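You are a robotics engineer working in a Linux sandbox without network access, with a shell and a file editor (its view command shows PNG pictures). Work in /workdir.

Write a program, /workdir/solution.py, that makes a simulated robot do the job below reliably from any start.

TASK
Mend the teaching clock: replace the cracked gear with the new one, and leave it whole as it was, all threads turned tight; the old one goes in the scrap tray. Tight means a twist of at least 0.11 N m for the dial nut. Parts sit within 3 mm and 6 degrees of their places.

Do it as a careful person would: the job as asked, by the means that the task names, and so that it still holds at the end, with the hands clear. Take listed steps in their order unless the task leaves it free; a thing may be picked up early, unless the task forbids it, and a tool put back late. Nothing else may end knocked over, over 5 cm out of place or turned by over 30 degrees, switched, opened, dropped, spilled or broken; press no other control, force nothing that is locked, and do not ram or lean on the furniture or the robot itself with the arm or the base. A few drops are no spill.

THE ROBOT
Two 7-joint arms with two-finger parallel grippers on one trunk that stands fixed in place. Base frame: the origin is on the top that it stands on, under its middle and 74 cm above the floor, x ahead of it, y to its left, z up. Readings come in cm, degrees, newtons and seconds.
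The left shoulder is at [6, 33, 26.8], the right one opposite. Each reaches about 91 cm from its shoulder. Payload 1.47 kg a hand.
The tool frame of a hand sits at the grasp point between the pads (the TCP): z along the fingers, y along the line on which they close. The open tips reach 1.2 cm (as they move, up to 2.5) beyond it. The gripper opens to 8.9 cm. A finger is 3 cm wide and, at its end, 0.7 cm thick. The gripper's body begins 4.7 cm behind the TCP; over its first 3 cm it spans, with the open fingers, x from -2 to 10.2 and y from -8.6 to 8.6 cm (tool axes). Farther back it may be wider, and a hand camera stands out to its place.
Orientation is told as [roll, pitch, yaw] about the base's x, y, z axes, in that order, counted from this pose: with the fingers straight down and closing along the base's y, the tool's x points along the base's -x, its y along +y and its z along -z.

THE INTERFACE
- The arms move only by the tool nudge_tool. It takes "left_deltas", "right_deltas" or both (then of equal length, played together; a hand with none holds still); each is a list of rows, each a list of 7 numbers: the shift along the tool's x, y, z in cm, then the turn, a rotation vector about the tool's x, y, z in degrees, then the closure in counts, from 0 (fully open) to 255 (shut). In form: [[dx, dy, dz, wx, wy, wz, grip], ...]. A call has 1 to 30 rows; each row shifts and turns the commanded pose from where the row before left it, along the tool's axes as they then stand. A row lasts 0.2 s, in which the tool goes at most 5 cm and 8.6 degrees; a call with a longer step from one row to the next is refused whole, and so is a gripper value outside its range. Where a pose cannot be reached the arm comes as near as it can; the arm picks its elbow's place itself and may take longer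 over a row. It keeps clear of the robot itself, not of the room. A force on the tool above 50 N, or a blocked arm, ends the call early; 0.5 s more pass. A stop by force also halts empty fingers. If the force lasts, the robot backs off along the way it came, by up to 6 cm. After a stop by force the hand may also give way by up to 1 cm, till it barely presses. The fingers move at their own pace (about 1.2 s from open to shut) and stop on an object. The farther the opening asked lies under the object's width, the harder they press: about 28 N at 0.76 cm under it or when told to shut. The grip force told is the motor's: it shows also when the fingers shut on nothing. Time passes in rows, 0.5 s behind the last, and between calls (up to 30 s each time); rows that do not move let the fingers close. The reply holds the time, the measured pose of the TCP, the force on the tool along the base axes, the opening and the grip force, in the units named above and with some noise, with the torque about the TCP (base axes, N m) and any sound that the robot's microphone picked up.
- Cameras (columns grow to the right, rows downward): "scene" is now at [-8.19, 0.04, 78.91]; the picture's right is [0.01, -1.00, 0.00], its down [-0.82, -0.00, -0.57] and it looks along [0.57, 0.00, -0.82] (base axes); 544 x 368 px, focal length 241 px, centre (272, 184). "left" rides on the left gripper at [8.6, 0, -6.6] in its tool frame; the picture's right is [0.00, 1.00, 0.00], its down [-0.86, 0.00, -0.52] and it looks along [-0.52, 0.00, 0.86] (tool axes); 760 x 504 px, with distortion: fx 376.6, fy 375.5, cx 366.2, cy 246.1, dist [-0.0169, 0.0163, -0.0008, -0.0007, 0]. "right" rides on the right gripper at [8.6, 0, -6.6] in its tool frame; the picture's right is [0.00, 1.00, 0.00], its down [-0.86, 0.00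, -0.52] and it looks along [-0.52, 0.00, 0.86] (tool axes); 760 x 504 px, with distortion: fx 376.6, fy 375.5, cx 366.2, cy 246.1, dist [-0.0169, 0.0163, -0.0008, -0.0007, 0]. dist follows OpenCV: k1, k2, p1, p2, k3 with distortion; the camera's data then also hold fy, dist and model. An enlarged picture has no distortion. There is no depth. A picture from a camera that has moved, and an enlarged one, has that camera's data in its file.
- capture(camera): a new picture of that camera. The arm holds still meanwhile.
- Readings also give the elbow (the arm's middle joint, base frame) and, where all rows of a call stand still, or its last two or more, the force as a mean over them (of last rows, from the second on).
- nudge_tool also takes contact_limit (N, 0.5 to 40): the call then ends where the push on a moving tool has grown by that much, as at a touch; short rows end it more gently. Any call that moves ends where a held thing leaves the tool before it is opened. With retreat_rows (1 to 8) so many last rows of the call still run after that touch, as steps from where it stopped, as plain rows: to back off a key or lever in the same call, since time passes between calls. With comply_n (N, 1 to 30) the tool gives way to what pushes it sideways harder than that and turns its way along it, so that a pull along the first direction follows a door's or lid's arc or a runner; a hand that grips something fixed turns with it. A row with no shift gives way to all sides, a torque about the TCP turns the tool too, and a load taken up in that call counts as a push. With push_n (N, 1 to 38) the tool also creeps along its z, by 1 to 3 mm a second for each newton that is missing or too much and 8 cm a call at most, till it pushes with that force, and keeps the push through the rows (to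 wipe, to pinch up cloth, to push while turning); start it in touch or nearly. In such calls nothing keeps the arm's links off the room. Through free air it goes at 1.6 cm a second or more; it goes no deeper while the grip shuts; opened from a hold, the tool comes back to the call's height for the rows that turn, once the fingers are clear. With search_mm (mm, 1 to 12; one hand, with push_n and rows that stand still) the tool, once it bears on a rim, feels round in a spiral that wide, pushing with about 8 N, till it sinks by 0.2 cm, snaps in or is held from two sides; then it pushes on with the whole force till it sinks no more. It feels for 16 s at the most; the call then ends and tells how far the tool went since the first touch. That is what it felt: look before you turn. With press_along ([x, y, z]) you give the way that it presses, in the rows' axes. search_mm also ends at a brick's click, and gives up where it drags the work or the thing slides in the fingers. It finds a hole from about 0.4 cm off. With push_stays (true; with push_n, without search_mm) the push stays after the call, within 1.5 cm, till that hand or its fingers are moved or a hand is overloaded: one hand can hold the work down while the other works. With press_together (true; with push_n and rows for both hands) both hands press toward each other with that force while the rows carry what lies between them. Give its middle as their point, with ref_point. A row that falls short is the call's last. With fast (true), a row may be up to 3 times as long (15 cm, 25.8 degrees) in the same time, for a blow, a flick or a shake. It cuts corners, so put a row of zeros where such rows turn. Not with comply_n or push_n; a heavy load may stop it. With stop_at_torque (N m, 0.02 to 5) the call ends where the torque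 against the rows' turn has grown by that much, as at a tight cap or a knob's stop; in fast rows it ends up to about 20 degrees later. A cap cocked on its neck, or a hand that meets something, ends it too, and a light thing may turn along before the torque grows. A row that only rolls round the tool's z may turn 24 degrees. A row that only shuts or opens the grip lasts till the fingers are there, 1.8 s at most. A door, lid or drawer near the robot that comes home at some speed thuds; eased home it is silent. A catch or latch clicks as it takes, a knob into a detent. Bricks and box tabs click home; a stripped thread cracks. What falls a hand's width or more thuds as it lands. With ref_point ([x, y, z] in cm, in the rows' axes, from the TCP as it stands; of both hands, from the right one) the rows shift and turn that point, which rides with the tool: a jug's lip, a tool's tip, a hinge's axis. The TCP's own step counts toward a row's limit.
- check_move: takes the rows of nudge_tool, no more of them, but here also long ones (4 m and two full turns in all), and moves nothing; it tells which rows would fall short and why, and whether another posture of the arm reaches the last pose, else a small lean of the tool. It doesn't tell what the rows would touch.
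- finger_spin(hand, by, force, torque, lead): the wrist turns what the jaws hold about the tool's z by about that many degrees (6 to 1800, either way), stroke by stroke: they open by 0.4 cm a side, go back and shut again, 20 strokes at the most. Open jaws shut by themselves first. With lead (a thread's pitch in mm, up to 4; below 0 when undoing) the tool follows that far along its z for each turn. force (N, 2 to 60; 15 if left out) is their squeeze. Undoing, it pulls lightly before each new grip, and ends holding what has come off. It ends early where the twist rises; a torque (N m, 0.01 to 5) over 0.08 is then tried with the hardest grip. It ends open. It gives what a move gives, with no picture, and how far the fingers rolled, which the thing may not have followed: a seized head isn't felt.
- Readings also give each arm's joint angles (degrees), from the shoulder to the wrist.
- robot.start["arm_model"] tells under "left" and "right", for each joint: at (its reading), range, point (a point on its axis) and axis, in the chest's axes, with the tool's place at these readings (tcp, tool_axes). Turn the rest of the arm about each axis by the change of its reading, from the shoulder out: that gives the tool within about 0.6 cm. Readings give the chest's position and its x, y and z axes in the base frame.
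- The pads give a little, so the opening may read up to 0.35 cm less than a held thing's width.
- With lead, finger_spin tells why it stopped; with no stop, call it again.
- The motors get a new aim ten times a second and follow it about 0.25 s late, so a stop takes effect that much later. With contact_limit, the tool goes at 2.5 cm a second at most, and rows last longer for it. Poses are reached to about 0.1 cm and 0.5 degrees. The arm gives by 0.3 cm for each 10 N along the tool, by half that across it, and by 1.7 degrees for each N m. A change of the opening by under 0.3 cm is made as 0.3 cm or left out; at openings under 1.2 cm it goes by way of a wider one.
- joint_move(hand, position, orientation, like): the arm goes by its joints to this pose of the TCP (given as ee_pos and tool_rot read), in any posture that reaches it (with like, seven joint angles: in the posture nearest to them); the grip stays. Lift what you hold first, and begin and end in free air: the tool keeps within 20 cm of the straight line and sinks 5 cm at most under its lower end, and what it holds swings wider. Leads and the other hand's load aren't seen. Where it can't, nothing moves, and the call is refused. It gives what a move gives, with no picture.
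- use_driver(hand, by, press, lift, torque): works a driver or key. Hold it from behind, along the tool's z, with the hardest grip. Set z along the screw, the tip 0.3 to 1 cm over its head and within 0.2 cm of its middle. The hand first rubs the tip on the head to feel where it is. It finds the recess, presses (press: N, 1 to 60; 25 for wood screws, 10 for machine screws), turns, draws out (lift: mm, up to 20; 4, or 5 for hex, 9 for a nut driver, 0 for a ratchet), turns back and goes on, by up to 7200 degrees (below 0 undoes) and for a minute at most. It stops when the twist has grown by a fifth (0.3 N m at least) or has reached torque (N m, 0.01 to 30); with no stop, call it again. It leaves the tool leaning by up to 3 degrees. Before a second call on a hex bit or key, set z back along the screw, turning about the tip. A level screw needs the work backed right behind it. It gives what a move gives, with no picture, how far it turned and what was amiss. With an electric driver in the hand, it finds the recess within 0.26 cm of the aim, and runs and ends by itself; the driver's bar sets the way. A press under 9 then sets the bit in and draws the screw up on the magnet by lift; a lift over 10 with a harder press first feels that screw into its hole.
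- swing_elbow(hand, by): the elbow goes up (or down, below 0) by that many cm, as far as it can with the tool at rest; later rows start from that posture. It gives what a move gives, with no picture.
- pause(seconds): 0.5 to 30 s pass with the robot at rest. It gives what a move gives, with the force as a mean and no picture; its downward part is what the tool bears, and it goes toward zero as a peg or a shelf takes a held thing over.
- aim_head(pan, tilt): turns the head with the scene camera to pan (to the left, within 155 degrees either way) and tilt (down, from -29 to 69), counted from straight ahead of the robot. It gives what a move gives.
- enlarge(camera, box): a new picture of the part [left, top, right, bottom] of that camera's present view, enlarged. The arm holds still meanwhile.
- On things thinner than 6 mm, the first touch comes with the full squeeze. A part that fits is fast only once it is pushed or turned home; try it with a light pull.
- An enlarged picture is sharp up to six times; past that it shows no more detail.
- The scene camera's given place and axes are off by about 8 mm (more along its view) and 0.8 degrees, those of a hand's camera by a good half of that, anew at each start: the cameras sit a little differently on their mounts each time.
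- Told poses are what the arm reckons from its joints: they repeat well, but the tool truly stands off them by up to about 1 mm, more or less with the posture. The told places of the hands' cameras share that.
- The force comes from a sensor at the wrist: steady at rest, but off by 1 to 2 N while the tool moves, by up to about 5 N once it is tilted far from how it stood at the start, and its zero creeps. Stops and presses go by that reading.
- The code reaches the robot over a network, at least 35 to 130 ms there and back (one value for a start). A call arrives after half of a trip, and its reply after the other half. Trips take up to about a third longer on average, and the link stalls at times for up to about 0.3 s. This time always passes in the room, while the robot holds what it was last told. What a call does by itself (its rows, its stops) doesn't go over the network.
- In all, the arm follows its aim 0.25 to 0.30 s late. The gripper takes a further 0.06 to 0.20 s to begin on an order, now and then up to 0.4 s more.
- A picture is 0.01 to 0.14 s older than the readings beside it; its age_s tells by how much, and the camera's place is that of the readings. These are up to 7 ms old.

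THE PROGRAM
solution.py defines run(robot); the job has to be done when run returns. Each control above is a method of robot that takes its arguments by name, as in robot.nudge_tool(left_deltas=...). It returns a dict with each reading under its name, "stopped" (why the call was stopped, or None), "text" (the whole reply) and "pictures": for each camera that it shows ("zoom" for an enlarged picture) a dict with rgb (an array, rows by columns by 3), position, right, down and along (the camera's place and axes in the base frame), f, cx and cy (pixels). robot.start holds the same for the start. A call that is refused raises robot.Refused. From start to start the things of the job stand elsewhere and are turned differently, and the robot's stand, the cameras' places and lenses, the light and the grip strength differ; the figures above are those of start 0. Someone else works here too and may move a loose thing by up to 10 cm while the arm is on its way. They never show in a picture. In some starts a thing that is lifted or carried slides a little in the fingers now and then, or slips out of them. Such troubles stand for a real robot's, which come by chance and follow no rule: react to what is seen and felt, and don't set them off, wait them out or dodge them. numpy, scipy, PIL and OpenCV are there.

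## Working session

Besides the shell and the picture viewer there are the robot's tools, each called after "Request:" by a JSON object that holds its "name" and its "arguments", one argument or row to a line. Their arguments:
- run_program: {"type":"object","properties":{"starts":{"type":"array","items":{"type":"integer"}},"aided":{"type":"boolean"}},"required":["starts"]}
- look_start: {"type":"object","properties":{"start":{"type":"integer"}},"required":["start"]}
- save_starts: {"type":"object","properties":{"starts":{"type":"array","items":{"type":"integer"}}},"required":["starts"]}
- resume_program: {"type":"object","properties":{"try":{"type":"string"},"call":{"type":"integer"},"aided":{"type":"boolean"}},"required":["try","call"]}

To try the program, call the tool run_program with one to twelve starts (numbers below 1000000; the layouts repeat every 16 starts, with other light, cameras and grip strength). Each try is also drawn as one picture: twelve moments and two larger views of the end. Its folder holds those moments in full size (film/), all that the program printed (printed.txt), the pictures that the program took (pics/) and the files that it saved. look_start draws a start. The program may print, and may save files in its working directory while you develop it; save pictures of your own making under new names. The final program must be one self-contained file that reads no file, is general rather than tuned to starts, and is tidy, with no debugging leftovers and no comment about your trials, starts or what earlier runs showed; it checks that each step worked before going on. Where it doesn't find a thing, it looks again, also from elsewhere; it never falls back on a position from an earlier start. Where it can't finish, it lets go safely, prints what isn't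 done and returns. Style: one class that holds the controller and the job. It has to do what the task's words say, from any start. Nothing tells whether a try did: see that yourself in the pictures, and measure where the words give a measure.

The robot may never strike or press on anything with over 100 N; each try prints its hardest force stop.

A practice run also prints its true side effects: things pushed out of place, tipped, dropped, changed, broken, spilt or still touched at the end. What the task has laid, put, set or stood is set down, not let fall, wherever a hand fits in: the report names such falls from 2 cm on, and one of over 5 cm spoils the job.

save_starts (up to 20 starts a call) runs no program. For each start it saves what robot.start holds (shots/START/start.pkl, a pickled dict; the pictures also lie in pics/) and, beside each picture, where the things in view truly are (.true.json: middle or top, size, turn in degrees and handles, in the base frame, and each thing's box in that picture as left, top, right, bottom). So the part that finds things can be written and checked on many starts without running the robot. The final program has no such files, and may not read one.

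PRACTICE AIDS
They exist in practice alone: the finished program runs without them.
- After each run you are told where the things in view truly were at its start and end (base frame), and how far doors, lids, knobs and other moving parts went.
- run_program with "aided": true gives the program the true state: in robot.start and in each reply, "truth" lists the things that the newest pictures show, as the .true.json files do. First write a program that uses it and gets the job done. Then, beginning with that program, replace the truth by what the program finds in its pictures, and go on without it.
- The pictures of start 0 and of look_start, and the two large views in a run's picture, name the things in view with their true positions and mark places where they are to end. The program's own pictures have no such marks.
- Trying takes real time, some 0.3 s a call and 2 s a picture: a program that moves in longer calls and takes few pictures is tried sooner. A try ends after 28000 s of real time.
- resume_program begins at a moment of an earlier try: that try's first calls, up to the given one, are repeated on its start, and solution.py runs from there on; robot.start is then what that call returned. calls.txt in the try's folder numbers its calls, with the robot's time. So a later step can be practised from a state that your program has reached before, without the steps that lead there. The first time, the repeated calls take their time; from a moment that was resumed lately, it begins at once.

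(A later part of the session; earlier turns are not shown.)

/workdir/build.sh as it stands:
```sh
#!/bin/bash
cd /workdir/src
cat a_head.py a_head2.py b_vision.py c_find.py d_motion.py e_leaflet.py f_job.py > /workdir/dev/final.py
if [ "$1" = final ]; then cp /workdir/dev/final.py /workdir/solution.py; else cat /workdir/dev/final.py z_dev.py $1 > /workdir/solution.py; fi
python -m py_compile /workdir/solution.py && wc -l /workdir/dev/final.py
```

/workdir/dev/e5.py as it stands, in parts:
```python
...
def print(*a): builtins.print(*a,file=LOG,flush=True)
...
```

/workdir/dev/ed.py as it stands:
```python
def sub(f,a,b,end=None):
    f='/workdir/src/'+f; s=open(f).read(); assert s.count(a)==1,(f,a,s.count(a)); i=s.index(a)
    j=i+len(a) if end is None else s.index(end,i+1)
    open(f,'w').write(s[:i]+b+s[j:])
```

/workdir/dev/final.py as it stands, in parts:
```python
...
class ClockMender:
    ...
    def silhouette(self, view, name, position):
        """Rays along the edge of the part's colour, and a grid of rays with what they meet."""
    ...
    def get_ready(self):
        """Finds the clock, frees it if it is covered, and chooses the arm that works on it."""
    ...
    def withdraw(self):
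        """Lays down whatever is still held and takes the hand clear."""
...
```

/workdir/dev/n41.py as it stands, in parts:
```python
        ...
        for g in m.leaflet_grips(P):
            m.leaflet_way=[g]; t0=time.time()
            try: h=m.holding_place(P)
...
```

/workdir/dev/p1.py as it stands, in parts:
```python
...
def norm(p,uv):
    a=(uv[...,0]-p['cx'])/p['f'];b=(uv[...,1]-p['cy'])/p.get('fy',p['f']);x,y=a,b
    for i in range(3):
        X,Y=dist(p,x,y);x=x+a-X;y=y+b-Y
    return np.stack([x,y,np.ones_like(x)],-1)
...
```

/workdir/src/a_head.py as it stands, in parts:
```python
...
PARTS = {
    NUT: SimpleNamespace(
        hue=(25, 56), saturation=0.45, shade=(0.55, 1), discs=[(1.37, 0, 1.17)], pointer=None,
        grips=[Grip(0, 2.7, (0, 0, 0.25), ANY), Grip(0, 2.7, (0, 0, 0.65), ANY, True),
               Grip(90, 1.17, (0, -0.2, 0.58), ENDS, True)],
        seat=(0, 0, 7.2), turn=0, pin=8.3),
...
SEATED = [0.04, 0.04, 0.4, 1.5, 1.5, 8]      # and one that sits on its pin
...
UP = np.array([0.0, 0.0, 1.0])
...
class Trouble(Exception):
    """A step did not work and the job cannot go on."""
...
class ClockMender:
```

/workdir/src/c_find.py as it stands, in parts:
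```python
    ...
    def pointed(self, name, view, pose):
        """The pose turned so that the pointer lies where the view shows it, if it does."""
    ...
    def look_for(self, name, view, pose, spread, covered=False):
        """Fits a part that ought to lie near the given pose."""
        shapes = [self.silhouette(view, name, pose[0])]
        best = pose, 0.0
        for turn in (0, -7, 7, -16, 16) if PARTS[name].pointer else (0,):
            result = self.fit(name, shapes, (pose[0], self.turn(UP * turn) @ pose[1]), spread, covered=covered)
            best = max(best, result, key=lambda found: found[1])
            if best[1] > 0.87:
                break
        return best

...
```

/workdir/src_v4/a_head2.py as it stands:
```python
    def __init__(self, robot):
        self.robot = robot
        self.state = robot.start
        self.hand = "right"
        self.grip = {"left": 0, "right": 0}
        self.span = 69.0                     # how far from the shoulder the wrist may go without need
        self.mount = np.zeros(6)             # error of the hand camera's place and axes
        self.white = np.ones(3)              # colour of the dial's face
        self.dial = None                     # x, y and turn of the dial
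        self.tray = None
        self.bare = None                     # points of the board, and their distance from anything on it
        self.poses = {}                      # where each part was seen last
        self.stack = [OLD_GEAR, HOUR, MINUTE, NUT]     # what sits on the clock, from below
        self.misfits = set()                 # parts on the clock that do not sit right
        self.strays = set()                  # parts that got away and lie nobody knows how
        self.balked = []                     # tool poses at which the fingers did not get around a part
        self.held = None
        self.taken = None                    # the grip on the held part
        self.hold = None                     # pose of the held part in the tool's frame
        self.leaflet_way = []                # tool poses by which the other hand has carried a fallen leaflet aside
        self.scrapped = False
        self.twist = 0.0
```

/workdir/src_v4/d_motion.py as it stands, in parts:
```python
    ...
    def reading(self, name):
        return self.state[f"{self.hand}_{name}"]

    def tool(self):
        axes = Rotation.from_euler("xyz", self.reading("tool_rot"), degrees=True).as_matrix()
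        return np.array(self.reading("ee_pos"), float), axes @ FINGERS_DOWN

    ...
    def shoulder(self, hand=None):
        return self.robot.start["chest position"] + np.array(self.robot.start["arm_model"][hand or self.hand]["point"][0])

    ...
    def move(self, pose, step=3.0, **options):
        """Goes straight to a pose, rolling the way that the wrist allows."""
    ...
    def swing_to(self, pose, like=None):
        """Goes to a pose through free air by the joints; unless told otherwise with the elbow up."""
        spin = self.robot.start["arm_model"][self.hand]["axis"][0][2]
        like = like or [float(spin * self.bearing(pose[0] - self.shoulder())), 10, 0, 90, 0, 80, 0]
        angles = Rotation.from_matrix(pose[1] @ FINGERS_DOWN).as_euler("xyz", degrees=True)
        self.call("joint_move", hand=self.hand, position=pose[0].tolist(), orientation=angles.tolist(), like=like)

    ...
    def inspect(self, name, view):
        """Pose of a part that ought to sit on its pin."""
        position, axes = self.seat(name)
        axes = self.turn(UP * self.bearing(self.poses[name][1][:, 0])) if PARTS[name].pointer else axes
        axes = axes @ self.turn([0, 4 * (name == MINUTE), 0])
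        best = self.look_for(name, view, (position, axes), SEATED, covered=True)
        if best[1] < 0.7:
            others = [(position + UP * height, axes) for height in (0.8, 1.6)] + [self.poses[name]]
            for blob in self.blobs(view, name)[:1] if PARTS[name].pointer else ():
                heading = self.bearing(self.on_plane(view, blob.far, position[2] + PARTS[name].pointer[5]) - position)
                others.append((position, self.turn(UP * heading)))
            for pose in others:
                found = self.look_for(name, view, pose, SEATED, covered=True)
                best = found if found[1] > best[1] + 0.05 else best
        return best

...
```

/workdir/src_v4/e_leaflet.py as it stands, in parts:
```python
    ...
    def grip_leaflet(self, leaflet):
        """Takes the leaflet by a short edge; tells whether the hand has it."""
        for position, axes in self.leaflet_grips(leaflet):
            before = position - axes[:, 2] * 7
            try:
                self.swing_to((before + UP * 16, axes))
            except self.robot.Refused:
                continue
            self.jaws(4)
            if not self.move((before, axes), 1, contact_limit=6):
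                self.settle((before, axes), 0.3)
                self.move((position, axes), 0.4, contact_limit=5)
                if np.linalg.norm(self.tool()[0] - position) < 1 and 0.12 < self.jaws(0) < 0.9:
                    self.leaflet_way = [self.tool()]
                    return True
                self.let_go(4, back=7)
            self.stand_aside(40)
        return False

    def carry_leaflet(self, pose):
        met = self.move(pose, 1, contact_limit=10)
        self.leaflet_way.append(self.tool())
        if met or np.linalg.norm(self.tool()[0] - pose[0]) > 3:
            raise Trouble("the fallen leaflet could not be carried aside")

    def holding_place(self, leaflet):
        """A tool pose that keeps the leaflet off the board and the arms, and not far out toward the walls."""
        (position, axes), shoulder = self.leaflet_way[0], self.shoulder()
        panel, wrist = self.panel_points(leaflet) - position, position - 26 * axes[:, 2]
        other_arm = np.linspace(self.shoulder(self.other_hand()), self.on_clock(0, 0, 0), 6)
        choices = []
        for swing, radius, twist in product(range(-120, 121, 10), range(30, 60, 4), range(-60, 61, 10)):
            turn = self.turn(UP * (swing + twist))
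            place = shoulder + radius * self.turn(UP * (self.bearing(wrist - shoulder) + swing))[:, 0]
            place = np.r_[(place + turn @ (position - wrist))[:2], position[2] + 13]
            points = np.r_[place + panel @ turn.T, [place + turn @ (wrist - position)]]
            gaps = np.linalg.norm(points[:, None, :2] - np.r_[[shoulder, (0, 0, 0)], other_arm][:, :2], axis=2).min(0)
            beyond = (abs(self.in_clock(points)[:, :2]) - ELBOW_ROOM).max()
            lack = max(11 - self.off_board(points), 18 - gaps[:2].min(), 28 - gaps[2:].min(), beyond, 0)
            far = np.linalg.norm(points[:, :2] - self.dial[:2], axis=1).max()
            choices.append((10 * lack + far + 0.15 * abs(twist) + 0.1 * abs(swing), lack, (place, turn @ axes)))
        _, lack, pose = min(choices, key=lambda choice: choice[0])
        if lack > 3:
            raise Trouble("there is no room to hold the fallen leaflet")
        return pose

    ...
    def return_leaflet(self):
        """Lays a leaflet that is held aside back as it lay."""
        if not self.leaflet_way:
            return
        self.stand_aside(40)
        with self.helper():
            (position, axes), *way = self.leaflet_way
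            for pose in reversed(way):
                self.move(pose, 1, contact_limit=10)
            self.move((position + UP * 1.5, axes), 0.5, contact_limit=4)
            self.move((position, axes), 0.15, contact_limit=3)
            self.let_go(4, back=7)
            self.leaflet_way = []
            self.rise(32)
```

```bash
cd /workdir/src; export OMP_NUM_THREADS=1; F=$(grep -l "def look_for" *.py | head -1); PYTHONPATH=../dev python - $F <<'E'
from ed import sub
import sys
F=sys.argv[1]
sub(F,'''        shapes = [self.silhouette(view, name, pose[0])]
        best = pose, 0.0
''','''        shapes, best = [self.silhouette(view, name, pose[0])], (pose, 0.0)
        if PARTS[name].pointer and abs(pose[1][2, 0]) < 0.35:
            pose = self.pointed(name, view, pose)
''')
sub('d_motion.py','''            others = [(position + UP * height, axes) for height in (0.8, 1.6)] + [self.poses[name]]
''','''            for pose in [(position + UP * height, axes) for height in (0.8, 1.6)] + [self.poses[name]]:
''',end='''                found = self.look_for(name, view, pose, SEATED''')
# leaflet: go back by the recorded postures
sub('a_head2.py','# tool poses by which the other hand has carried a fallen leaflet aside','# poses and postures by which the other hand took a fallen leaflet aside')
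sub('e_leaflet.py','self.leaflet_way = [self.tool()]','self.leaflet_way = [(self.tool(), self.reading("joint angles"))]')
sub('e_leaflet.py','''    def carry_leaflet(self, pose):''','''    def carry_leaflet(self, pose):
        """Takes the leaflet to a pose in short stages, noting each for the way back."""
        position, axes = self.tool()
        turn = Rotation.from_matrix(pose[1] @ axes.T).as_rotvec(degrees=True)
        stages = int(np.linalg.norm(pose[0] - position) / 14) + 1
        for share in np.arange(1, stages + 1) / stages:
            stage = position + share * (pose[0] - position), self.turn(share * turn) @ axes
            met = self.move(stage, 1, contact_limit=10)
            self.leaflet_way.append((self.tool(), self.reading("joint angles")))
            if met or np.linalg.norm(self.tool()[0] - stage[0]) > 3:
                raise Trouble("the fallen leaflet could not be carried aside")

''',end='    def holding_place')
sub('e_leaflet.py','(position, axes), shoulder = self.leaflet_way[0], self.shoulder()','(position, axes), shoulder = self.leaflet_way[0][0], self.shoulder()')
sub('e_leaflet.py','range(30, 60, 4), range(-60, 61, 10)','range(38, 60, 4), range(-90, 91, 10)')
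sub('e_leaflet.py','''            (position, axes), *way = self.leaflet_way
''','''            (position, axes), _ = self.leaflet_way[0]
            for pose, posture in self.leaflet_way[-2:0:-1]:
                try:
                    self.swing_to(pose, posture)
                except self.robot.Refused:
                    self.move(pose, 1, contact_limit=10)
''',end='            self.move((position + UP * 1.5')
E
cd ..; ./build.sh; cd dev; sed -i 's/m.leaflet_way=\[g\]/m.leaflet_way=[(g,None)]/' n41.py; python n41.py; sed -n '/def inspect/,/def check_clock/p' ../src/d_motion.py;  sed -n '/def return_leaflet/,$p' ../src/e_leaflet.py; head -40 ../runs/029_start11/log.txt | cut -c1-190; tail -14 ../runs/029_start11/log.txt | cut -c1-190
```

```text
1702 /workdir/dev/final.py
there is no room to hold the fallen leaflet
026_start9 left <12.24 7.98 15.09|96 -30.9 43> 30 (array([ 33.149,  44.014,   0.   , 137.762,  35.18 , -86.258,  60.027]), np.float64(4.052674944172049e-05)) 
   rest <12.24 7.98 15.09|96 -30.9 43> 30 (array([ 33.149,  44.014,   0.   , 137.762,  35.18 , -86.258,  60.027]), np.float64(4.052674944172049e-05)) [[16.0, 15.0], [48.0, -11.0], [31.0, -31.0], [-1.0, -4.0]] 0.5s
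there is no room to hold the fallen leaflet
026_start9 left <11.71 8.42 15.12|-113 21.6 -175> 30 (array([   6.276,   26.617,    0.   ,  148.721,  -24.372,  -64.124, -111.273]), np.float64(0.0008465244477030938)) 
   rest <11.71 8.42 15.12|-113 21.6 -175> 30 (array([   6.276,   26.617,    0.   ,  148.721,  -24.372,  -64.124, -111.273]), np.float64(0.0008465244477030938)) [[16.0, 15.0], [48.0, -11.0], [31.0, -31.0], [-1.0, -4.0]] 0.4s
026_start9 right <12.24 7.98 15.09|96 -30.9 43> 55 (array([  64.649,   75.138,    0.   ,   56.956,   74.735,  -66.306, -104.953]), np.float64(0.006351298471866658)) 
   rest <-7.94 -37.31 28.09|96 -30.9 63> 46 (array([ -9.69 ,  37.467,   0.   , 107.541, -39.313, -55.981, -37.598]), np.float64(0.0022732420911695224)) [[-7.0, -29.0], [32.0, -43.0], [23.0, -67.0], [-16.0, -53.0]] 0.4s
026_start11 right <-23.95 -9.09 14.72|110 25.5 139> 30 (array([-36.336,  -1.979,   0.   , 156.05 ,  58.485,  85.265,  86.124]), np.float64(4.19552208069327e-05)) 
   rest <-14.51 -43.63 27.72|110 25.5 119> 58 (array([-37.953,  27.177,   0.   ,  94.482,  70.602,  87.86 , 120.481]), np.float64(0.00010025358695963067)) [[23.0, -61.0], [-18.0, -51.0], [-11.0, -26.0], [29.0, -37.0]] 0.4s
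    def inspect(self, name, view):
        """Pose of a part that ought to sit on its pin."""
        position, axes = self.seat(name)
        axes = self.turn(UP * self.bearing(self.poses[name][1][:, 0])) if PARTS[name].pointer else axes
        axes = axes @ self.turn([0, 4 * (name == MINUTE), 0])
        best = self.look_for(name, view, (position, axes), SEATED, covered=True)
        if best[1] < 0.7:
            for pose in [(position + UP * height, axes) for height in (0.8, 1.6)] + [self.poses[name]]:
                found = self.look_for(name, view, pose, SEATED, covered=True)
                best = found if found[1] > best[1] + 0.05 else best
        return best

    def check_clock(self):
    def return_leaflet(self):
        """Lays a leaflet that is held aside back as it lay."""
        if not self.leaflet_way:
            return
        self.stand_aside(40)
        with self.helper():
            (position, axes), _ = self.leaflet_way[0]
            for pose, posture in self.leaflet_way[-2:0:-1]:
                try:
                    self.swing_to(pose, posture)
                except self.robot.Refused:
                    self.move(pose, 1, contact_limit=10)
            self.move((position + UP * 1.5, axes), 0.5, contact_limit=4)
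            self.move((position, axes), 0.15, contact_limit=3)
            self.let_go(4, back=7)
            self.leaflet_way = []
            self.rise(32)

. #1 t=1.4 n4  [43.79 14.97 42.01] roll -155 F[0.0, 0.2, 0.0] Mz 0.00 op 8.87 ql47,-10,-18,95,-3,94,-152  
. #2 t=3.5 n5  [50.04 32.93 46.04] roll -180 F[0.2, 0.2, 0.0] Mz 0.00 op 8.87 ql77,-5,-71,80,-5,102,-176  
. #3 t=4.7 n3  [ 41.87 -27.69  42.01] roll 172 F[0.2, -0.4, -0.2] Mz 0.00 op 8.87 qr86,-39,-47,103,-29,104,-142  
. #4 t=5.9 n3  [ 49.99 -32.99  46.06] roll -180 F[0.2, -0.1, -0.1] Mz 0.00 op 8.87 qr102,-28,-73,78,-28,108,-158  
> t=6 #4 find_clock()
 . #5 t=7.1 n0 pan=0tilt=55 [ 49.98 -32.98  46.02] roll -180 F[0.0, -0.1, -0.1] Mz 0.00 op 8.87 qr102,-28,-72,79,-28,108,-158  
 . #7 t=8.7 n0 pan=-35tilt=50 [ 49.98 -32.98  46.02] roll -180 F[0.0, -0.1, -0.1] Mz 0.00 op 8.87 qr102,-28,-72,79,-28,108,-158  
 . #9 t=10.8 n0 pan=35tilt=50 [ 49.99 -32.98  46.02] roll -180 F[0.1, -0.2, -0.2] Mz 0.00 op 8.87 qr102,-28,-73,79,-28,108,-158  
 . #11 t=12.4 n0 pan=0tilt=35 [ 49.99 -32.98  46.02] roll -180 F[0.0, -0.1, -0.1] Mz 0.00 op 8.87 qr102,-28,-72,79,-28,108,-158  
= find_clock False
> t=12 #12 clear_leaflet()
 . #13 t=16.8 n0  [34.36  0.77 41.97] roll -12 F[0.0, -0.4, 0.3] Mz 0.03 op 8.87 qr56,-29,-2,124,-11,56,20  
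 . #14 t=17.6 n1  [34.38  0.75 42.  ] roll -12 F[0.1, 0.1, 0.0] Mz 0.01 op 8.87 qr56,-29,-2,124,-11,56,20  
 . #16 t=19.2 n4  [39.9  -6.44 41.99] roll -0 F[0.0, 0.6, -0.2] Mz -0.04 op 8.87 qr54,-32,-12,126,-10,56,8  
 . #18 t=20.5 n3  [ 45.52 -13.33  42.08] roll 12 F[-0.1, 0.0, 0.0] Mz -0.02 op 8.87 qr52,-32,-22,124,-9,55,-4  
 = fallen_leaflet((v5,v6,v7)) [ 43.89 -10.42  12.96]
 . #20 t=23.3 n1  [ 45.48 -13.35  42.1 ] roll 12 F[0.0, 0.0, -0.2] Mz -0.01 op 8.87 qr52,-32,-21,124,-9,55,-4  
 . #21 t=25.3 n7  [ 50.09 -40.03  45.87] roll 47 F[0.0, 0.1, -0.2] Mz -0.01 op 8.87 qr52,-36,-50,107,-10,72,-35  
 > t=25 #21 grip_leaflet([ 43.89 -10.42  12.96])
 = grip_leaflet False
 > t=25 #21 grip_leaflet([ 43.89 -10.42  12.96])
  . #22 t=28.9 n0  [ 32.76 -34.45  33.15] roll -128 F[-0.2, -0.1, -0.4] Mz -0.02 op 8.87 qr-41,-20,-9,140,50,111,110  
  . #23 t=30.6 n1  [ 32.75 -34.46  33.17] roll -127 F[-0.3, -0.2, -0.5] Mz -0.04 op 4.05 qr-41,-20,-9,140,49,111,110  
  . #24 t=37.7 n17 cont=6 [ 32.87 -34.53  17.16] roll -127 F[-0.1, -0.3, -0.5] Mz 0.00 op 4.05 qr-39,-0,-8,148,48,93,88  
  . #25 t=41.9 n18 cont=5 [ 33.68 -27.87  14.98] roll -141 F[-0.3, -0.4, -0.5] Mz -0.03 op 4.05 qr-33,-3,-3,156,58,85,87  
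  . #26 t=43.6 n1  [ 33.69 -27.89  14.95] roll -142 F[-0.6, -0.4, -0.4] Mz -0.01 op 0.31 qr-33,-3,-3,156,58,85,88  
 = grip_leaflet True
 > t=44 #26 carry_leaflet([ 33.69 -27.89  27.95])
  . #27 t=49.4 n13 cont=10 [ 33.55 -27.97  27.99] roll -141 F[-0.1, -0.1, -3.2] Mz -0.01 op 0.31 qr-34,-24,-5,152,56,100,108  
 > t=49 #27 carry_leaflet([ 33.69 -27.89  44.95])
  . #28 t=56.8 n17 cont=10 [ 33.72 -27.85  44.98] roll -142 F[0.0, -0.1, -3.4] Mz 0.00 op 0.31 qr-35,-33,-5,134,61,114,132  
 > t=57 #28 find_clock()
  . #29 t=58.2 n0 pan=0tilt=55 [ 33.72 -27.85  45.01] roll -142 F[-0.2, 0.0, -3.3] Mz -0.02 op 0.31 qr-35,-33,-5,133,61,114,132  
 = find_clock True
 = holding_place(<-6.26 -3.43 12.96|-148.0 2.1 -173.6>) <-15.30 -44.22 27.95|110.7 24.9 120.8>
 > t=58 #31 carry_leaflet(<-15.30 -44.22 27.95|110.7 24.9 120.8>)
  . #32 t=71.0 n30 cont=10 <-17.85 -35.72 32.19|110.8 24.8 125.9> roll -135 F[-0.1, 0.0, -3.1] Mz -0.01 op 0.31 qr-33,12,-5,108,67,94,120  
  . #33 t=75.6 n10 cont=10 <-15.45 -44.24 27.96|110.9 25.1 120.9> roll -137 F[-0.2, -0.2, -3.1] Mz -0.01 op 0.31 qr-33,27,-5,94,71,89,121  
 > t=76 #33 choose_arm()
> t=76 #33 survey()
 . #333 t=533.4 n4  <-0.58 5.38 27.94|-179.9 -0.2 -64.6> roll 19 F[-0.1, -0.1, -0.6] Mz -0.01 op 4.52 ql45,4,-1,104,-0,72,20  
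 > t=533 #333 return_leaflet()
  . #334 t=535.0 n4  <-0.63 5.49 42.00|-179.9 -0.2 -64.6> roll 19 F[-0.3, 0.1, 0.0] Mz -0.01 op 4.52 ql44,8,0,76,-0,96,20  
  . #335 t=538.4 n10  <32.32 32.14 46.15|-179.9 -0.2 -64.7> roll -34 F[-0.3, -0.1, -0.1] Mz -0.01 op 4.52 ql17,-1,-26,79,-0,102,-33  
  . #336 t=539.2 n1 cont=10 <-14.04 -43.19 27.99|110.9 25.0 120.7> roll -137 F[0.2, 0.4, -2.8] Mz -0.01 op 0.31 qr-33,27,-5,94,71,89,121  
  . #337 t=551.6 n30 cont=10 <-21.24 -17.69 40.62|110.4 24.9 135.2> roll -137 F[0.2, 0.3, -2.9] Mz 0.02 op 0.31 qr-33,-19,-6,129,61,105,126  
  . #338 t=556.1 n10 cont=10 <-23.59 -9.24 44.91|110.8 24.8 140.2> roll -143 F[0.2, 0.2, -2.9] Mz 0.03 op 0.31 qr-32,-33,-7,134,60,113,133  
  . #339 t=563.6 n17 cont=10 <-23.91 -9.27 28.01|110.0 25.0 140.4> roll -141 F[0.0, 0.2, -3.0] Mz 0.00 op 0.31 qr-32,-24,-7,152,55,99,109  
  . #340 t=569.0 n24 cont=4 <-23.67 -9.29 16.43|110.7 24.9 140.6> roll -142 F[0.0, 0.4, -2.7] Mz 0.00 op 0.31 qr-30,-6,-6,156,57,86,90  
  . #341 t=572.0 n10 cont=3 <-23.79 -9.23 15.02|110.1 25.2 140.5> roll -141 F[0.0, 0.6, -2.0] Mz 0.05 op 0.31 qr-30,-2,-6,155,58,85,87 STOP the force on the tool changed by as mu 
  . #342 t=573.4 n1  <-23.79 -9.21 15.03|110.7 25.2 140.7> roll -141 F[0.0, 0.3, -0.3] Mz -0.02 op 4.01 qr-30,-3,-6,156,58,85,88  
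  . #343 t=575.1 n5  <-28.74 -13.68 17.30|110.7 25.2 140.6> roll -128 F[-0.1, 0.3, -0.3] Mz -0.01 op 4.01 qr-35,-1,-12,148,48,93,89  
  . #344 t=576.7 n5  <-28.65 -13.59 32.03|110.9 25.2 140.8> roll -128 F[-0.2, 0.3, -0.4] Mz -0.03 op 4.01 qr-36,-20,-13,141,48,109,110  
wall 2554
```

```bash
cd /workdir; cat > dev/xleaf2.py <<'E'
def dev_main(robot):
    m = ClockMender(robot)
    try:
        m.get_ready()
    except (Trouble, robot.Refused) as t:
        print("trouble", t)
    m.withdraw()
E
./build.sh /workdir/dev/xleaf2.py
```

```text
1702 /workdir/dev/final.py
```

Request:
{"name": "run_program", "arguments": {
  "starts": [9,25,41,57,27,43],
  "aided": true
}}

```text
start 9: the program ran to its end; ended at 112 s after 45 calls; force stops 0; side effects: none; picture: runs/030_start9/film.png
truly, at the start (base frame, cm): teaching clock dial middle [54.3, 2.6, 4.5], turned 46.0 degrees; hour hand middle [55.8, 2.5, 4.9], turned -6.0 degrees; minute hand middle [57.5, 5.1, 6.3], turned 38.0 degrees; dial nut middle [54.3, 2.6, 7.8], turned 46.0 degrees; cracked gear middle [57.3, -0.3, 3.9], turned 46.0 degrees; scrap tray top [31.8, -9.0, 1.2], turned 46.0 degrees; scrap tray middle [31.8, -9.0, 1.9], turned 46.0 degrees; clock lesson board middle [54.3, 2.6, 0.9], turned 46.0 degrees
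truly, at the end (base frame, cm): teaching clock dial middle [54.3, 2.6, 4.5], turned 46.0 degrees; new gear middle [72.2, 11.0, 1.9], turned 46.0 degrees; hour hand middle [55.8, 2.5, 4.9], turned -6.0 degrees; minute hand middle [57.5, 5.1, 6.3], turned 38.0 degrees; dial nut middle [54.3, 2.6, 7.8], turned 46.0 degrees; cracked gear middle [57.3, -0.3, 3.9], turned 46.0 degrees; leaflet middle [76.3, 14.5, 10.1], turned -174.0 degrees; clock lesson board middle [54.3, 2.6, 0.9], turned 46.0 degrees; scrap tray middle [31.8, -9.0, 1.9], turned 46.0 degrees

start 25: the program ran to its end; ended at 113 s after 45 calls; force stops 0; side effects: none; picture: runs/030_start25/film.png
truly, at the start (base frame, cm): teaching clock dial middle [54.3, 2.6, 4.5], turned 46.0 degrees; hour hand middle [55.8, 2.5, 4.9], turned -6.0 degrees; minute hand middle [57.5, 5.1, 6.3], turned 38.0 degrees; dial nut middle [54.3, 2.6, 7.8], turned 46.0 degrees; cracked gear middle [57.3, -0.3, 3.9], turned 46.0 degrees; scrap tray top [31.8, -9.0, 1.2], turned 46.0 degrees; scrap tray middle [31.8, -9.0, 1.9], turned 46.0 degrees; clock lesson board middle [54.3, 2.6, 0.9], turned 46.0 degrees
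truly, at the end (base frame, cm): teaching clock dial middle [54.3, 2.6, 4.5], turned 46.0 degrees; new gear middle [72.2, 11.0, 1.9], turned 46.0 degrees; hour hand middle [55.8, 2.5, 4.9], turned -6.0 degrees; minute hand middle [57.5, 5.1, 6.3], turned 38.0 degrees; dial nut middle [54.3, 2.6, 7.8], turned 46.0 degrees; cracked gear middle [57.3, -0.3, 3.9], turned 46.0 degrees; leaflet middle [76.3, 14.4, 10.1], turned -174.0 degrees; clock lesson board middle [54.3, 2.6, 0.9], turned 46.0 degrees; scrap tray middle [31.8, -9.0, 1.9], turned 46.0 degrees

start 41: the program ran to its end; ended at 113 s after 45 calls; force stops 0; side effects: none; picture: runs/030_start41/film.png
truly, at the start (base frame, cm): teaching clock dial middle [54.3, 2.6, 4.5], turned 46.0 degrees; hour hand middle [55.8, 2.5, 4.9], turned -6.0 degrees; minute hand middle [57.5, 5.1, 6.3], turned 38.0 degrees; dial nut middle [54.3, 2.6, 7.8], turned 46.0 degrees; cracked gear middle [57.3, -0.3, 3.9], turned 46.0 degrees; scrap tray top [31.8, -9.0, 1.2], turned 46.0 degrees; scrap tray middle [31.8, -9.0, 1.9], turned 46.0 degrees; clock lesson board middle [54.3, 2.6, 0.9], turned 46.0 degrees; leaflet middle [76.4, 14.5, 10.1], turned -174.0 degrees
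truly, at the end (base frame, cm): teaching clock dial middle [54.3, 2.6, 4.5], turned 46.0 degrees; new gear middle [72.2, 11.0, 1.9], turned 46.0 degrees; hour hand middle [55.8, 2.5, 4.9], turned -6.0 degrees; minute hand middle [57.5, 5.1, 6.3], turned 38.0 degrees; dial nut middle [54.3, 2.6, 7.8], turned 46.0 degrees; cracked gear middle [57.3, -0.3, 3.9], turned 46.0 degrees; leaflet middle [76.3, 14.4, 10.1], turned -174.0 degrees; clock lesson board middle [54.3, 2.6, 0.9], turned 46.0 degrees; scrap tray middle [31.8, -9.0, 1.9], turned 46.0 degrees

start 57: the program ran to its end; ended at 110 s after 45 calls; force stops 0; side effects: none; picture: runs/030_start57/film.png
truly, at the start (base frame, cm): teaching clock dial middle [54.3, 2.6, 4.5], turned 46.0 degrees; hour hand middle [55.8, 2.5, 4.9], turned -6.0 degrees; minute hand middle [57.5, 5.1, 6.3], turned 38.0 degrees; dial nut middle [54.3, 2.6, 7.8], turned 46.0 degrees; cracked gear middle [57.3, -0.3, 3.9], turned 46.0 degrees; scrap tray top [31.8, -9.0, 1.2], turned 46.0 degrees; scrap tray middle [31.8, -9.0, 1.9], turned 46.0 degrees; clock lesson board middle [54.3, 2.6, 0.9], turned 46.0 degrees
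truly, at the end (base frame, cm): teaching clock dial middle [54.3, 2.6, 4.5], turned 46.0 degrees; new gear middle [72.2, 11.0, 1.9], turned 46.0 degrees; hour hand middle [55.8, 2.5, 4.9], turned -6.0 degrees; minute hand middle [57.5, 5.1, 6.3], turned 38.0 degrees; dial nut middle [54.3, 2.6, 7.8], turned 46.0 degrees; cracked gear middle [57.3, -0.3, 3.9], turned 46.0 degrees; leaflet middle [77.2, 10.7, 9.1], turned -173.0 degrees; clock lesson board middle [54.3, 2.6, 0.9], turned 46.0 degrees; scrap tray middle [31.8, -9.0, 1.9], turned 46.0 degrees

start 27: the program ran to its end; ended at 124 s after 58 calls; force stops 0; side effects: none; picture: runs/030_start27/film.png
truly, at the start (base frame, cm): teaching clock dial middle [46.0, -5.5, 4.5], turned 40.0 degrees; scrap tray top [22.4, -14.8, 1.2], turned 40.0 degrees; leaflet middle [43.8, -10.8, 10.0], turned 45.0 degrees; clock lesson board middle [45.9, -5.5, 0.9], turned 40.0 degrees; scrap tray middle [22.4, -14.8, 1.9], turned 40.0 degrees
truly, at the end (base frame, cm): teaching clock dial middle [46.0, -5.5, 4.5], turned 40.0 degrees; new gear middle [64.6, 1.1, 1.9], turned 40.0 degrees; hour hand middle [47.2, -4.7, 4.9], turned 34.0 degrees; minute hand middle [44.5, -1.8, 6.3], turned 112.0 degrees; dial nut middle [46.0, -5.5, 7.8], turned 40.0 degrees; cracked gear middle [48.7, -8.8, 3.9], turned 40.0 degrees; scrap tray top [22.4, -14.8, 1.2], turned 40.0 degrees; leaflet middle [43.0, -10.7, 9.8], turned 46.0 degrees; scrap tray middle [22.4, -14.8, 1.9], turned 40.0 degrees; clock lesson board middle [45.9, -5.5, 0.9], turned 40.0 degrees

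start 43: the program ran to its end; ended at 122 s after 58 calls; force stops 0; side effects: none; picture: runs/030_start43/film.png
truly, at the start (base frame, cm): teaching clock dial middle [46.0, -5.5, 4.5], turned 40.0 degrees; scrap tray top [22.4, -14.8, 1.2], turned 40.0 degrees; leaflet middle [43.8, -10.8, 10.0], turned 45.0 degrees; scrap tray middle [22.4, -14.8, 1.9], turned 40.0 degrees; clock lesson board middle [45.9, -5.5, 0.9], turned 40.0 degrees
truly, at the end (base frame, cm): teaching clock dial middle [46.0, -5.5, 4.5], turned 40.0 degrees; new gear middle [64.6, 1.1, 1.9], turned 40.0 degrees; hour hand middle [47.2, -4.7, 4.9], turned 34.0 degrees; minute hand middle [44.5, -1.8, 6.3], turned 112.0 degrees; dial nut middle [46.0, -5.5, 7.8], turned 40.0 degrees; cracked gear middle [48.7, -8.8, 3.9], turned 40.0 degrees; scrap tray top [22.4, -14.8, 1.2], turned 40.0 degrees; leaflet middle [43.6, -10.8, 9.9], turned 46.0 degrees; scrap tray middle [22.4, -14.8, 1.9], turned 40.0 degrees; clock lesson board middle [45.9, -5.5, 0.9], turned 40.0 degrees
```

```bash
cd /workdir; for s in 57 9; do awk '/grip_leaflet/,0' runs/030_start$s/log.txt | cut -c1-180 | grep -v "follow"; done; awk '/withdraw/,0' runs/030_start27/log.txt | cut -c1-180
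```

```text
 > t=16 #13 grip_leaflet(<23.42 -8.83 12.19|-148.6 2.6 -40.0>)
  . #14 t=21.4 n0  <7.17 11.74 32.39|96.2 -31.0 42.5> roll -37 F[0.0, 0.1, -0.7] Mz -0.02 op 8.88 qr122,49,-80,107,-66,26,64  
  . #15 t=23.1 n1  <7.17 11.73 32.38|96.2 -31.0 42.4> roll -37 F[0.0, 0.1, -0.6] Mz -0.02 op 4.00 qr122,49,-80,107,-66,26,64  
  . #16 t=30.0 n17 cont=6 <7.33 11.67 16.44|96.2 -31.0 42.4> roll -37 F[-0.3, 0.3, -0.5] Mz -0.04 op 4.00 qr112,60,-64,106,-76,30,88  
  . #17 t=34.2 n18 cont=5 <12.23 6.89 15.82|96.2 -31.0 42.9> roll -33 F[-0.1, 0.3, -0.6] Mz -0.05 op 4.00 qr101,65,-63,96,-78,26,89  
  . #18 t=35.9 n1  <12.23 6.91 15.82|95.9 -31.1 43.0> roll -33 F[-0.2, 0.0, -0.7] Mz -0.06 op 0.29 qr101,66,-63,96,-78,26,89  
 = grip_leaflet True
 > t=36 #18 carry_leaflet(<12.23 6.91 28.82|95.9 -31.1 43.0>)
  . #19 t=41.7 n13 cont=10 <12.18 6.96 28.86|95.8 -31.1 43.1> roll -33 F[0.0, 0.4, -3.5] Mz -0.08 op 0.33 qr104,50,-68,98,-78,26,73  
 = holding_place(<23.42 -8.83 12.19|-148.6 2.6 -40.0>) <-8.67 -37.76 28.82|95.9 -31.1 63.0>
 > t=42 #19 carry_leaflet(<-8.67 -37.76 28.82|95.9 -31.1 63.0>)
  . #20 t=47.9 n13 cont=10 <7.02 -4.14 28.84|95.9 -31.0 47.9> roll -19 F[0.0, 0.3, -3.3] Mz -0.04 op 0.33 qr103,47,-77,107,-123,16,114  
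  . #21 t=53.6 n13 cont=10 <1.74 -15.45 28.77|95.7 -31.1 53.0> roll -3 F[0.2, 0.2, -3.5] Mz -0.03 op 0.33 qr89,29,-68,116,-162,29,133  
  . #22 t=60.5 n13 cont=10 <-3.36 -26.61 28.89|96.1 -31.2 58.4> roll 13 F[-0.5, 0.6, -3.4] Mz -0.06 op 0.33 qr-60,50,80,116,-175,32,69  
  . #23 t=66.3 n13 cont=10 <-8.74 -37.75 28.76|95.7 -31.0 62.9> roll 27 F[-0.1, 0.4, -3.4] Mz -0.06 op 0.33 qr-66,75,86,98,-175,9,42  
 > t=66 #23 choose_arm()
> t=66 #23 survey()
 . #24 t=68.2 n0  <-0.02 -0.03 35.00|180.0 -0.1 -78.4> roll -0 F[-0.2, 0.3, -0.1] Mz 0.00 op 8.88 ql32,20,1,71,-0,89,0  
 . #26 t=71.9 n15  <10.04 -1.96 22.96|-179.8 0.0 40.6> roll 110 F[0.3, 0.6, 0.2] Mz 0.00 op 4.04 ql35,30,-16,76,9,74,105  
 . #28 t=76.0 n17  <-10.06 -1.92 22.93|-179.6 0.0 -98.6> roll -10 F[0.1, 0.1, -0.1] Mz 0.00 op 4.04 ql35,21,9,90,-4,70,-8  
 . #30 t=79.7 n15  <-0.02 -0.08 15.97|-179.6 -0.4 136.4> roll -145 F[0.0, -0.2, 0.0] Mz 0.01 op 4.04 ql14,24,22,98,-10,60,-139  
 = calibrate((v5,v6,v7,v8)) True dial [54.51  2.58 45.57] mount [-0.19  0.51  0.42  0.24 -0.02  0.04]
 = find_tray((v5,v6,v7,v8)) [32.   -8.95  1.2 ]
> t=80 #31 withdraw()
 . #32 t=81.3 n1  <-0.15 0.19 15.97|-179.6 -0.4 137.2> roll -145 F[0.1, -0.3, 0.0] Mz 0.00 op 4.52 ql14,24,22,98,-10,60,-139  
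 . #33 t=82.3 n2  <-0.12 0.24 18.82|-179.6 -0.3 137.2> roll -145 F[0.4, 0.4, -0.3] Mz 0.00 op 4.52 ql13,22,22,96,-9,63,-139  
 . #34 t=83.7 n3  <-1.65 7.07 28.06|-179.6 -0.3 137.2> roll -145 F[0.2, 0.0, 0.3] Mz -0.01 op 4.52 ql9,5,24,103,-1,73,-144  
 > t=84 #34 return_leaflet()
  . #35 t=85.1 n4  <-1.62 7.06 41.83|-179.6 -0.4 137.2> roll -145 F[-0.2, 0.0, -0.2] Mz 0.00 op 4.52 ql11,9,24,76,-3,96,-143  
  . #36 t=88.0 n8  <23.48 29.32 46.16|-179.8 -0.2 137.1> roll 174 F[0.3, -0.1, -0.3] Mz 0.00 op 4.52 ql88,-14,-83,78,-14,104,-175  
  . #37 t=89.8 n0  <-3.23 -26.45 28.73|96.1 -31.1 59.0> roll 14 F[0.3, 0.1, -3.9] Mz -0.08 op 0.33 qr-60,51,81,116,-175,32,67  
  . #38 t=93.7 n0  <1.77 -15.14 28.72|95.9 -31.1 53.4> roll -3 F[0.1, 0.4, -3.5] Mz -0.06 op 0.33 qr85,24,-62,116,-160,30,127  
  . #39 t=96.1 n0  <6.96 -3.87 28.89|95.7 -31.1 48.8> roll -19 F[0.0, 0.3, -3.5] Mz -0.05 op 0.33 qr101,42,-73,108,-123,20,110  
  . #40 t=98.0 n0  <11.92 7.34 28.98|95.9 -31.1 43.8> roll -33 F[0.2, 0.5, -3.6] Mz -0.04 op 0.33 qr103,48,-66,97,-80,27,74  
  . #41 t=103.4 n24 cont=4 <12.11 7.19 17.43|94.9 -31.4 44.2> roll -34 F[-0.7, 0.6, -1.3] Mz 0.12 op 0.33 qr100,62,-62,96,-82,28,90  
  . #42 t=104.9 n11 cont=3 <12.11 7.21 17.04|94.6 -30.8 44.2> roll -35 F[0.4, 0.2, -1.3] Mz 0.04 op 0.29 qr100,63,-62,96,-81,28,89 STOP the force on the tool changed by as mu 
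  . #43 t=107.2 n1  <12.07 7.21 16.99|96.4 -31.1 43.4> roll -32 F[0.0, 0.3, -0.7] Mz -0.05 op 4.00 qr100,62,-61,96,-81,27,88  
  . #44 t=108.8 n5  <7.00 12.02 17.71|96.4 -31.1 43.4> roll -36 F[0.1, 0.5, -0.6] Mz -0.08 op 4.00 qr111,56,-62,106,-80,33,88  
  . #45 t=110.4 n5  <7.06 12.05 31.99|96.5 -31.1 43.3> roll -36 F[-0.1, 0.3, -0.9] Mz -0.04 op 4.00 qr117,39,-70,106,-78,34,69  
wall 247
 > t=16 #13 grip_leaflet(<23.00 -8.41 11.44|-148.4 2.1 -38.8>)
  . #14 t=21.7 n0  <6.28 11.83 31.44|95.6 -31.4 44.2> roll -38 F[0.2, 0.3, 0.3] Mz -0.06 op 8.87 qr123,52,-81,108,-66,24,67  
  . #15 t=23.4 n1  <6.25 11.79 31.43|95.6 -31.4 44.2> roll -38 F[0.2, 0.4, 0.3] Mz -0.09 op 4.03 qr123,52,-81,109,-67,24,67  
  . #16 t=30.4 n17 cont=6 <6.34 11.64 15.41|95.5 -30.9 44.3> roll -37 F[0.1, 0.2, 0.3] Mz -0.04 op 4.03 qr112,60,-62,106,-79,32,91  
  . #17 t=34.6 n18 cont=5 <11.27 7.04 14.86|95.6 -31.3 44.1> roll -34 F[0.0, 0.2, 0.1] Mz -0.06 op 4.03 qr101,65,-61,96,-81,28,92  
  . #18 t=36.0 n1  <11.25 6.87 15.21|95.0 -30.8 44.0> roll -35 F[-0.7, -1.3, 4.5] Mz -0.15 op 0.31 qr101,65,-61,96,-81,29,90  
 = grip_leaflet True
 > t=36 #18 carry_leaflet(<11.25 6.87 28.21|95.0 -30.8 44.0>)
  . #19 t=41.8 n13 cont=10 <11.25 6.75 27.84|95.3 -31.5 44.2> roll -34 F[-0.1, 0.4, -2.7] Mz -0.10 op 0.31 qr104,49,-66,98,-81,28,77  
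 = holding_place(<23.00 -8.41 11.44|-148.4 2.1 -38.8>) <-8.42 -38.16 28.21|95.0 -30.8 64.0>
 > t=42 #19 carry_leaflet(<-8.42 -38.16 28.21|95.0 -30.8 64.0>)
  . #20 t=47.6 n13 cont=10 <6.29 -4.41 27.97|95.2 -31.3 48.9> roll -20 F[0.4, 0.6, -2.8] Mz -0.10 op 0.31 qr103,46,-75,108,-124,19,114  
  . #21 t=53.3 n13 cont=10 <1.41 -15.71 28.02|95.2 -31.0 53.9> roll -4 F[-0.2, 0.4, -2.5] Mz -0.10 op 0.31 qr89,30,-67,117,-162,31,134  
  . #22 t=60.2 n13 cont=10 <-3.53 -26.99 28.14|95.3 -31.3 59.1> roll 12 F[0.0, 0.4, -2.5] Mz -0.08 op 0.31 qr-61,57,82,117,-175,34,62  
  . #23 t=66.0 n13 cont=10 <-8.38 -38.13 28.20|94.5 -30.7 64.2> roll 26 F[0.3, 0.5, -2.2] Mz -0.07 op 0.31 qr-66,79,87,98,-174,10,36  
 > t=66 #23 choose_arm()
> t=66 #23 survey()
 . #24 t=68.4 n0  <0.08 0.05 34.99|-179.9 0.1 -77.2> roll 0 F[0.2, 0.2, -0.1] Mz 0.00 op 8.87 ql31,19,1,73,-0,88,0  
 . #26 t=72.1 n15  <9.93 -2.05 23.05|179.8 -0.1 41.3> roll 110 F[0.1, 0.2, -0.1] Mz 0.00 op 4.03 ql34,29,-16,78,8,74,105  
 . #28 t=76.9 n17  <-9.99 -2.06 23.14|179.8 0.1 -97.5> roll -10 F[0.1, -0.3, 0.0] Mz 0.01 op 4.03 ql34,20,10,91,-3,70,-8  
 . #30 t=80.6 n15  <-0.11 -0.04 15.88|-179.9 0.0 137.5> roll -145 F[0.3, 0.1, -0.1] Mz 0.00 op 4.03 ql13,23,21,100,-9,58,-139  
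 = calibrate((v5,v6,v7,v8)) True dial [54.3   2.67 45.84] mount [-0.06 -0.04 -0.49  0.27  0.05  0.15]
 = find_tray((v5,v6,v7,v8)) [32.2  -8.97  1.2 ]
> t=81 #31 withdraw()
 . #32 t=82.0 n1  <0.43 0.74 15.87|-179.9 0.0 137.7> roll -145 F[0.1, 0.0, -0.1] Mz -0.01 op 4.53 ql13,23,21,100,-9,58,-139  
 . #33 t=83.0 n2  <0.43 0.76 18.70|-179.9 0.0 137.7> roll -145 F[0.2, -0.1, -0.4] Mz -0.01 op 4.53 ql13,21,22,98,-8,62,-139  
 . #34 t=84.2 n3  <-0.95 7.07 27.91|-179.9 0.1 137.8> roll -145 F[0.3, 0.3, 0.1] Mz 0.01 op 4.53 ql10,4,23,104,-2,72,-144  
 > t=84 #34 return_leaflet()
  . #35 t=85.6 n4  <-0.91 7.02 41.99|-179.9 0.0 137.7> roll -145 F[0.2, 0.1, 0.1] Mz -0.01 op 4.53 ql11,8,23,76,-3,96,-143  
  . #36 t=88.3 n8  <23.80 29.01 46.03|-179.8 -0.1 137.6> roll 174 F[0.5, -0.2, 0.3] Mz 0.01 op 4.53 ql86,-13,-82,78,-13,103,-175  
  . #37 t=90.4 n0  <-3.12 -26.27 28.20|95.4 -31.2 59.0> roll 12 F[-0.1, 0.5, -2.3] Mz -0.09 op 0.31 qr-61,56,82,117,-175,34,61  
  . #38 t=95.2 n0  <1.90 -14.95 28.05|95.1 -31.2 54.0> roll -4 F[0.2, 0.3, -2.2] Mz -0.05 op 0.31 qr85,25,-62,117,-160,32,127  
  . #39 t=96.7 n0  <6.77 -3.61 27.91|95.1 -31.5 49.0> roll -20 F[0.0, 0.3, -3.2] Mz -0.08 op 0.31 qr101,40,-70,110,-123,24,110  
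  . #40 t=98.3 n0  <11.76 7.49 27.94|95.4 -31.6 44.8> roll -33 F[-0.1, 0.6, -2.4] Mz -0.11 op 0.31 qr103,48,-64,98,-84,29,78  
  . #41 t=103.5 n23 cont=4 <11.67 7.66 16.55|94.9 -30.9 43.6> roll -35 F[-0.1, 0.1, -2.0] Mz -0.03 op 0.31 qr100,61,-59,96,-83,31,89  
  . #42 t=106.3 n9 cont=3 <11.83 7.64 15.28|94.2 -30.9 44.1> roll -36 F[0.0, -0.1, -0.5] Mz -0.06 op 0.28 qr100,63,-58,95,-83,32,91 STOP the force on the tool changed by as mu 
  . #43 t=107.7 n1  <11.83 7.64 15.28|94.7 -30.8 43.8> roll -35 F[-0.2, 0.2, 0.4] Mz -0.04 op 4.00 qr99,62,-58,95,-83,32,90  
  . #44 t=109.3 n5  <6.72 12.41 15.77|94.8 -30.9 43.8> roll -39 F[0.4, -0.1, -0.1] Mz -0.01 op 4.00 qr110,57,-58,106,-82,37,90  
  . #45 t=111.9 n6  <6.85 12.51 31.96|94.8 -30.8 43.8> roll -39 F[0.0, 0.4, 0.2] Mz -0.08 op 4.00 qr117,38,-67,106,-81,39,71  
wall 251
> t=94 #43 withdraw()
 . #44 t=95.9 n1  <-0.54 -0.03 15.89|180.0 0.0 130.7> roll -145 F[-0.6, 0.2, -0.5] Mz 0.00 op 4.52 ql27,21,20,103,-8,58,-139  
 . #45 t=97.0 n2  <-0.54 0.02 18.65|180.0 0.0 130.7> roll -145 F[-0.6, -0.1, -1.0] Mz 0.01 op 4.52 ql26,19,21,101,-8,62,-140  
 . #46 t=98.4 n3  <-1.00 5.39 28.14|-179.9 0.1 130.7> roll -145 F[-0.4, -0.3, -0.4] Mz 0.01 op 4.52 ql23,4,22,103,-2,72,-143  
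 > t=98 #46 return_leaflet()
  . #47 t=100.0 n4  <-0.96 5.39 41.99|180.0 0.0 130.7> roll -145 F[-0.1, -0.1, -0.5] Mz 0.00 op 4.52 ql24,9,23,76,-3,96,-142  
  . #48 t=102.9 n10  <32.52 31.86 45.78|-179.7 -0.1 130.4> roll 162 F[-0.5, -0.2, -0.3] Mz 0.00 op 4.52 ql98,-30,-75,77,-30,109,-175  
  . #49 t=104.1 n0  <-17.50 -31.79 33.28|110.6 24.5 126.4> roll -136 F[0.3, -0.2, -3.4] Mz 0.07 op 0.32 qr-32,6,-6,114,66,94,121  
  . #50 t=105.4 n0  <-20.65 -20.21 39.06|110.7 24.5 133.1> roll -137 F[0.8, -0.2, -3.2] Mz 0.11 op 0.32 qr-32,-14,-6,127,62,102,125  
  . #51 t=106.7 n0  <-23.85 -8.68 44.72|110.7 25.0 139.8> roll -143 F[0.8, -0.2, -3.3] Mz 0.12 op 0.32 qr-32,-35,-7,135,60,112,133  
  . #52 t=108.6 n0  <-23.93 -8.61 36.33|110.7 25.0 139.8> roll -143 F[0.2, -0.3, -3.2] Mz 0.04 op 0.32 qr-34,-33,-6,146,57,107,122  
  . #53 t=109.7 n0  <-23.94 -8.65 27.81|110.5 25.0 139.7> roll -143 F[0.5, -0.1, -3.2] Mz 0.09 op 0.32 qr-33,-26,-5,153,56,98,109  
  . #54 t=115.1 n24 cont=4 <-24.00 -8.71 16.32|110.6 24.7 139.7> roll -143 F[0.4, 0.1, -3.3] Mz 0.06 op 0.32 qr-31,-7,-5,157,58,86,90  
  . #55 t=118.0 n11 cont=3 <-24.01 -8.70 14.73|110.4 24.8 139.7> roll -143 F[0.1, -0.2, -3.3] Mz 0.11 op 0.32 qr-31,-3,-5,157,58,84,88  
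  . #56 t=120.2 n1  <-23.94 -8.70 14.77|110.7 24.6 139.9> roll -143 F[0.2, -0.2, -0.9] Mz 0.04 op 4.00 qr-31,-4,-5,157,58,84,88  
  . #57 t=121.9 n5  <-29.02 -13.03 16.97|110.7 24.6 139.8> roll -130 F[0.2, -0.1, -0.9] Mz 0.03 op 4.00 qr-36,-2,-11,149,48,92,89  
  . #58 t=123.7 n6  <-29.10 -13.03 31.96|110.8 24.5 139.9> roll -130 F[0.4, -0.3, -1.0] Mz 0.08 op 4.00 qr-37,-21,-12,142,48,109,110  
wall 289
```

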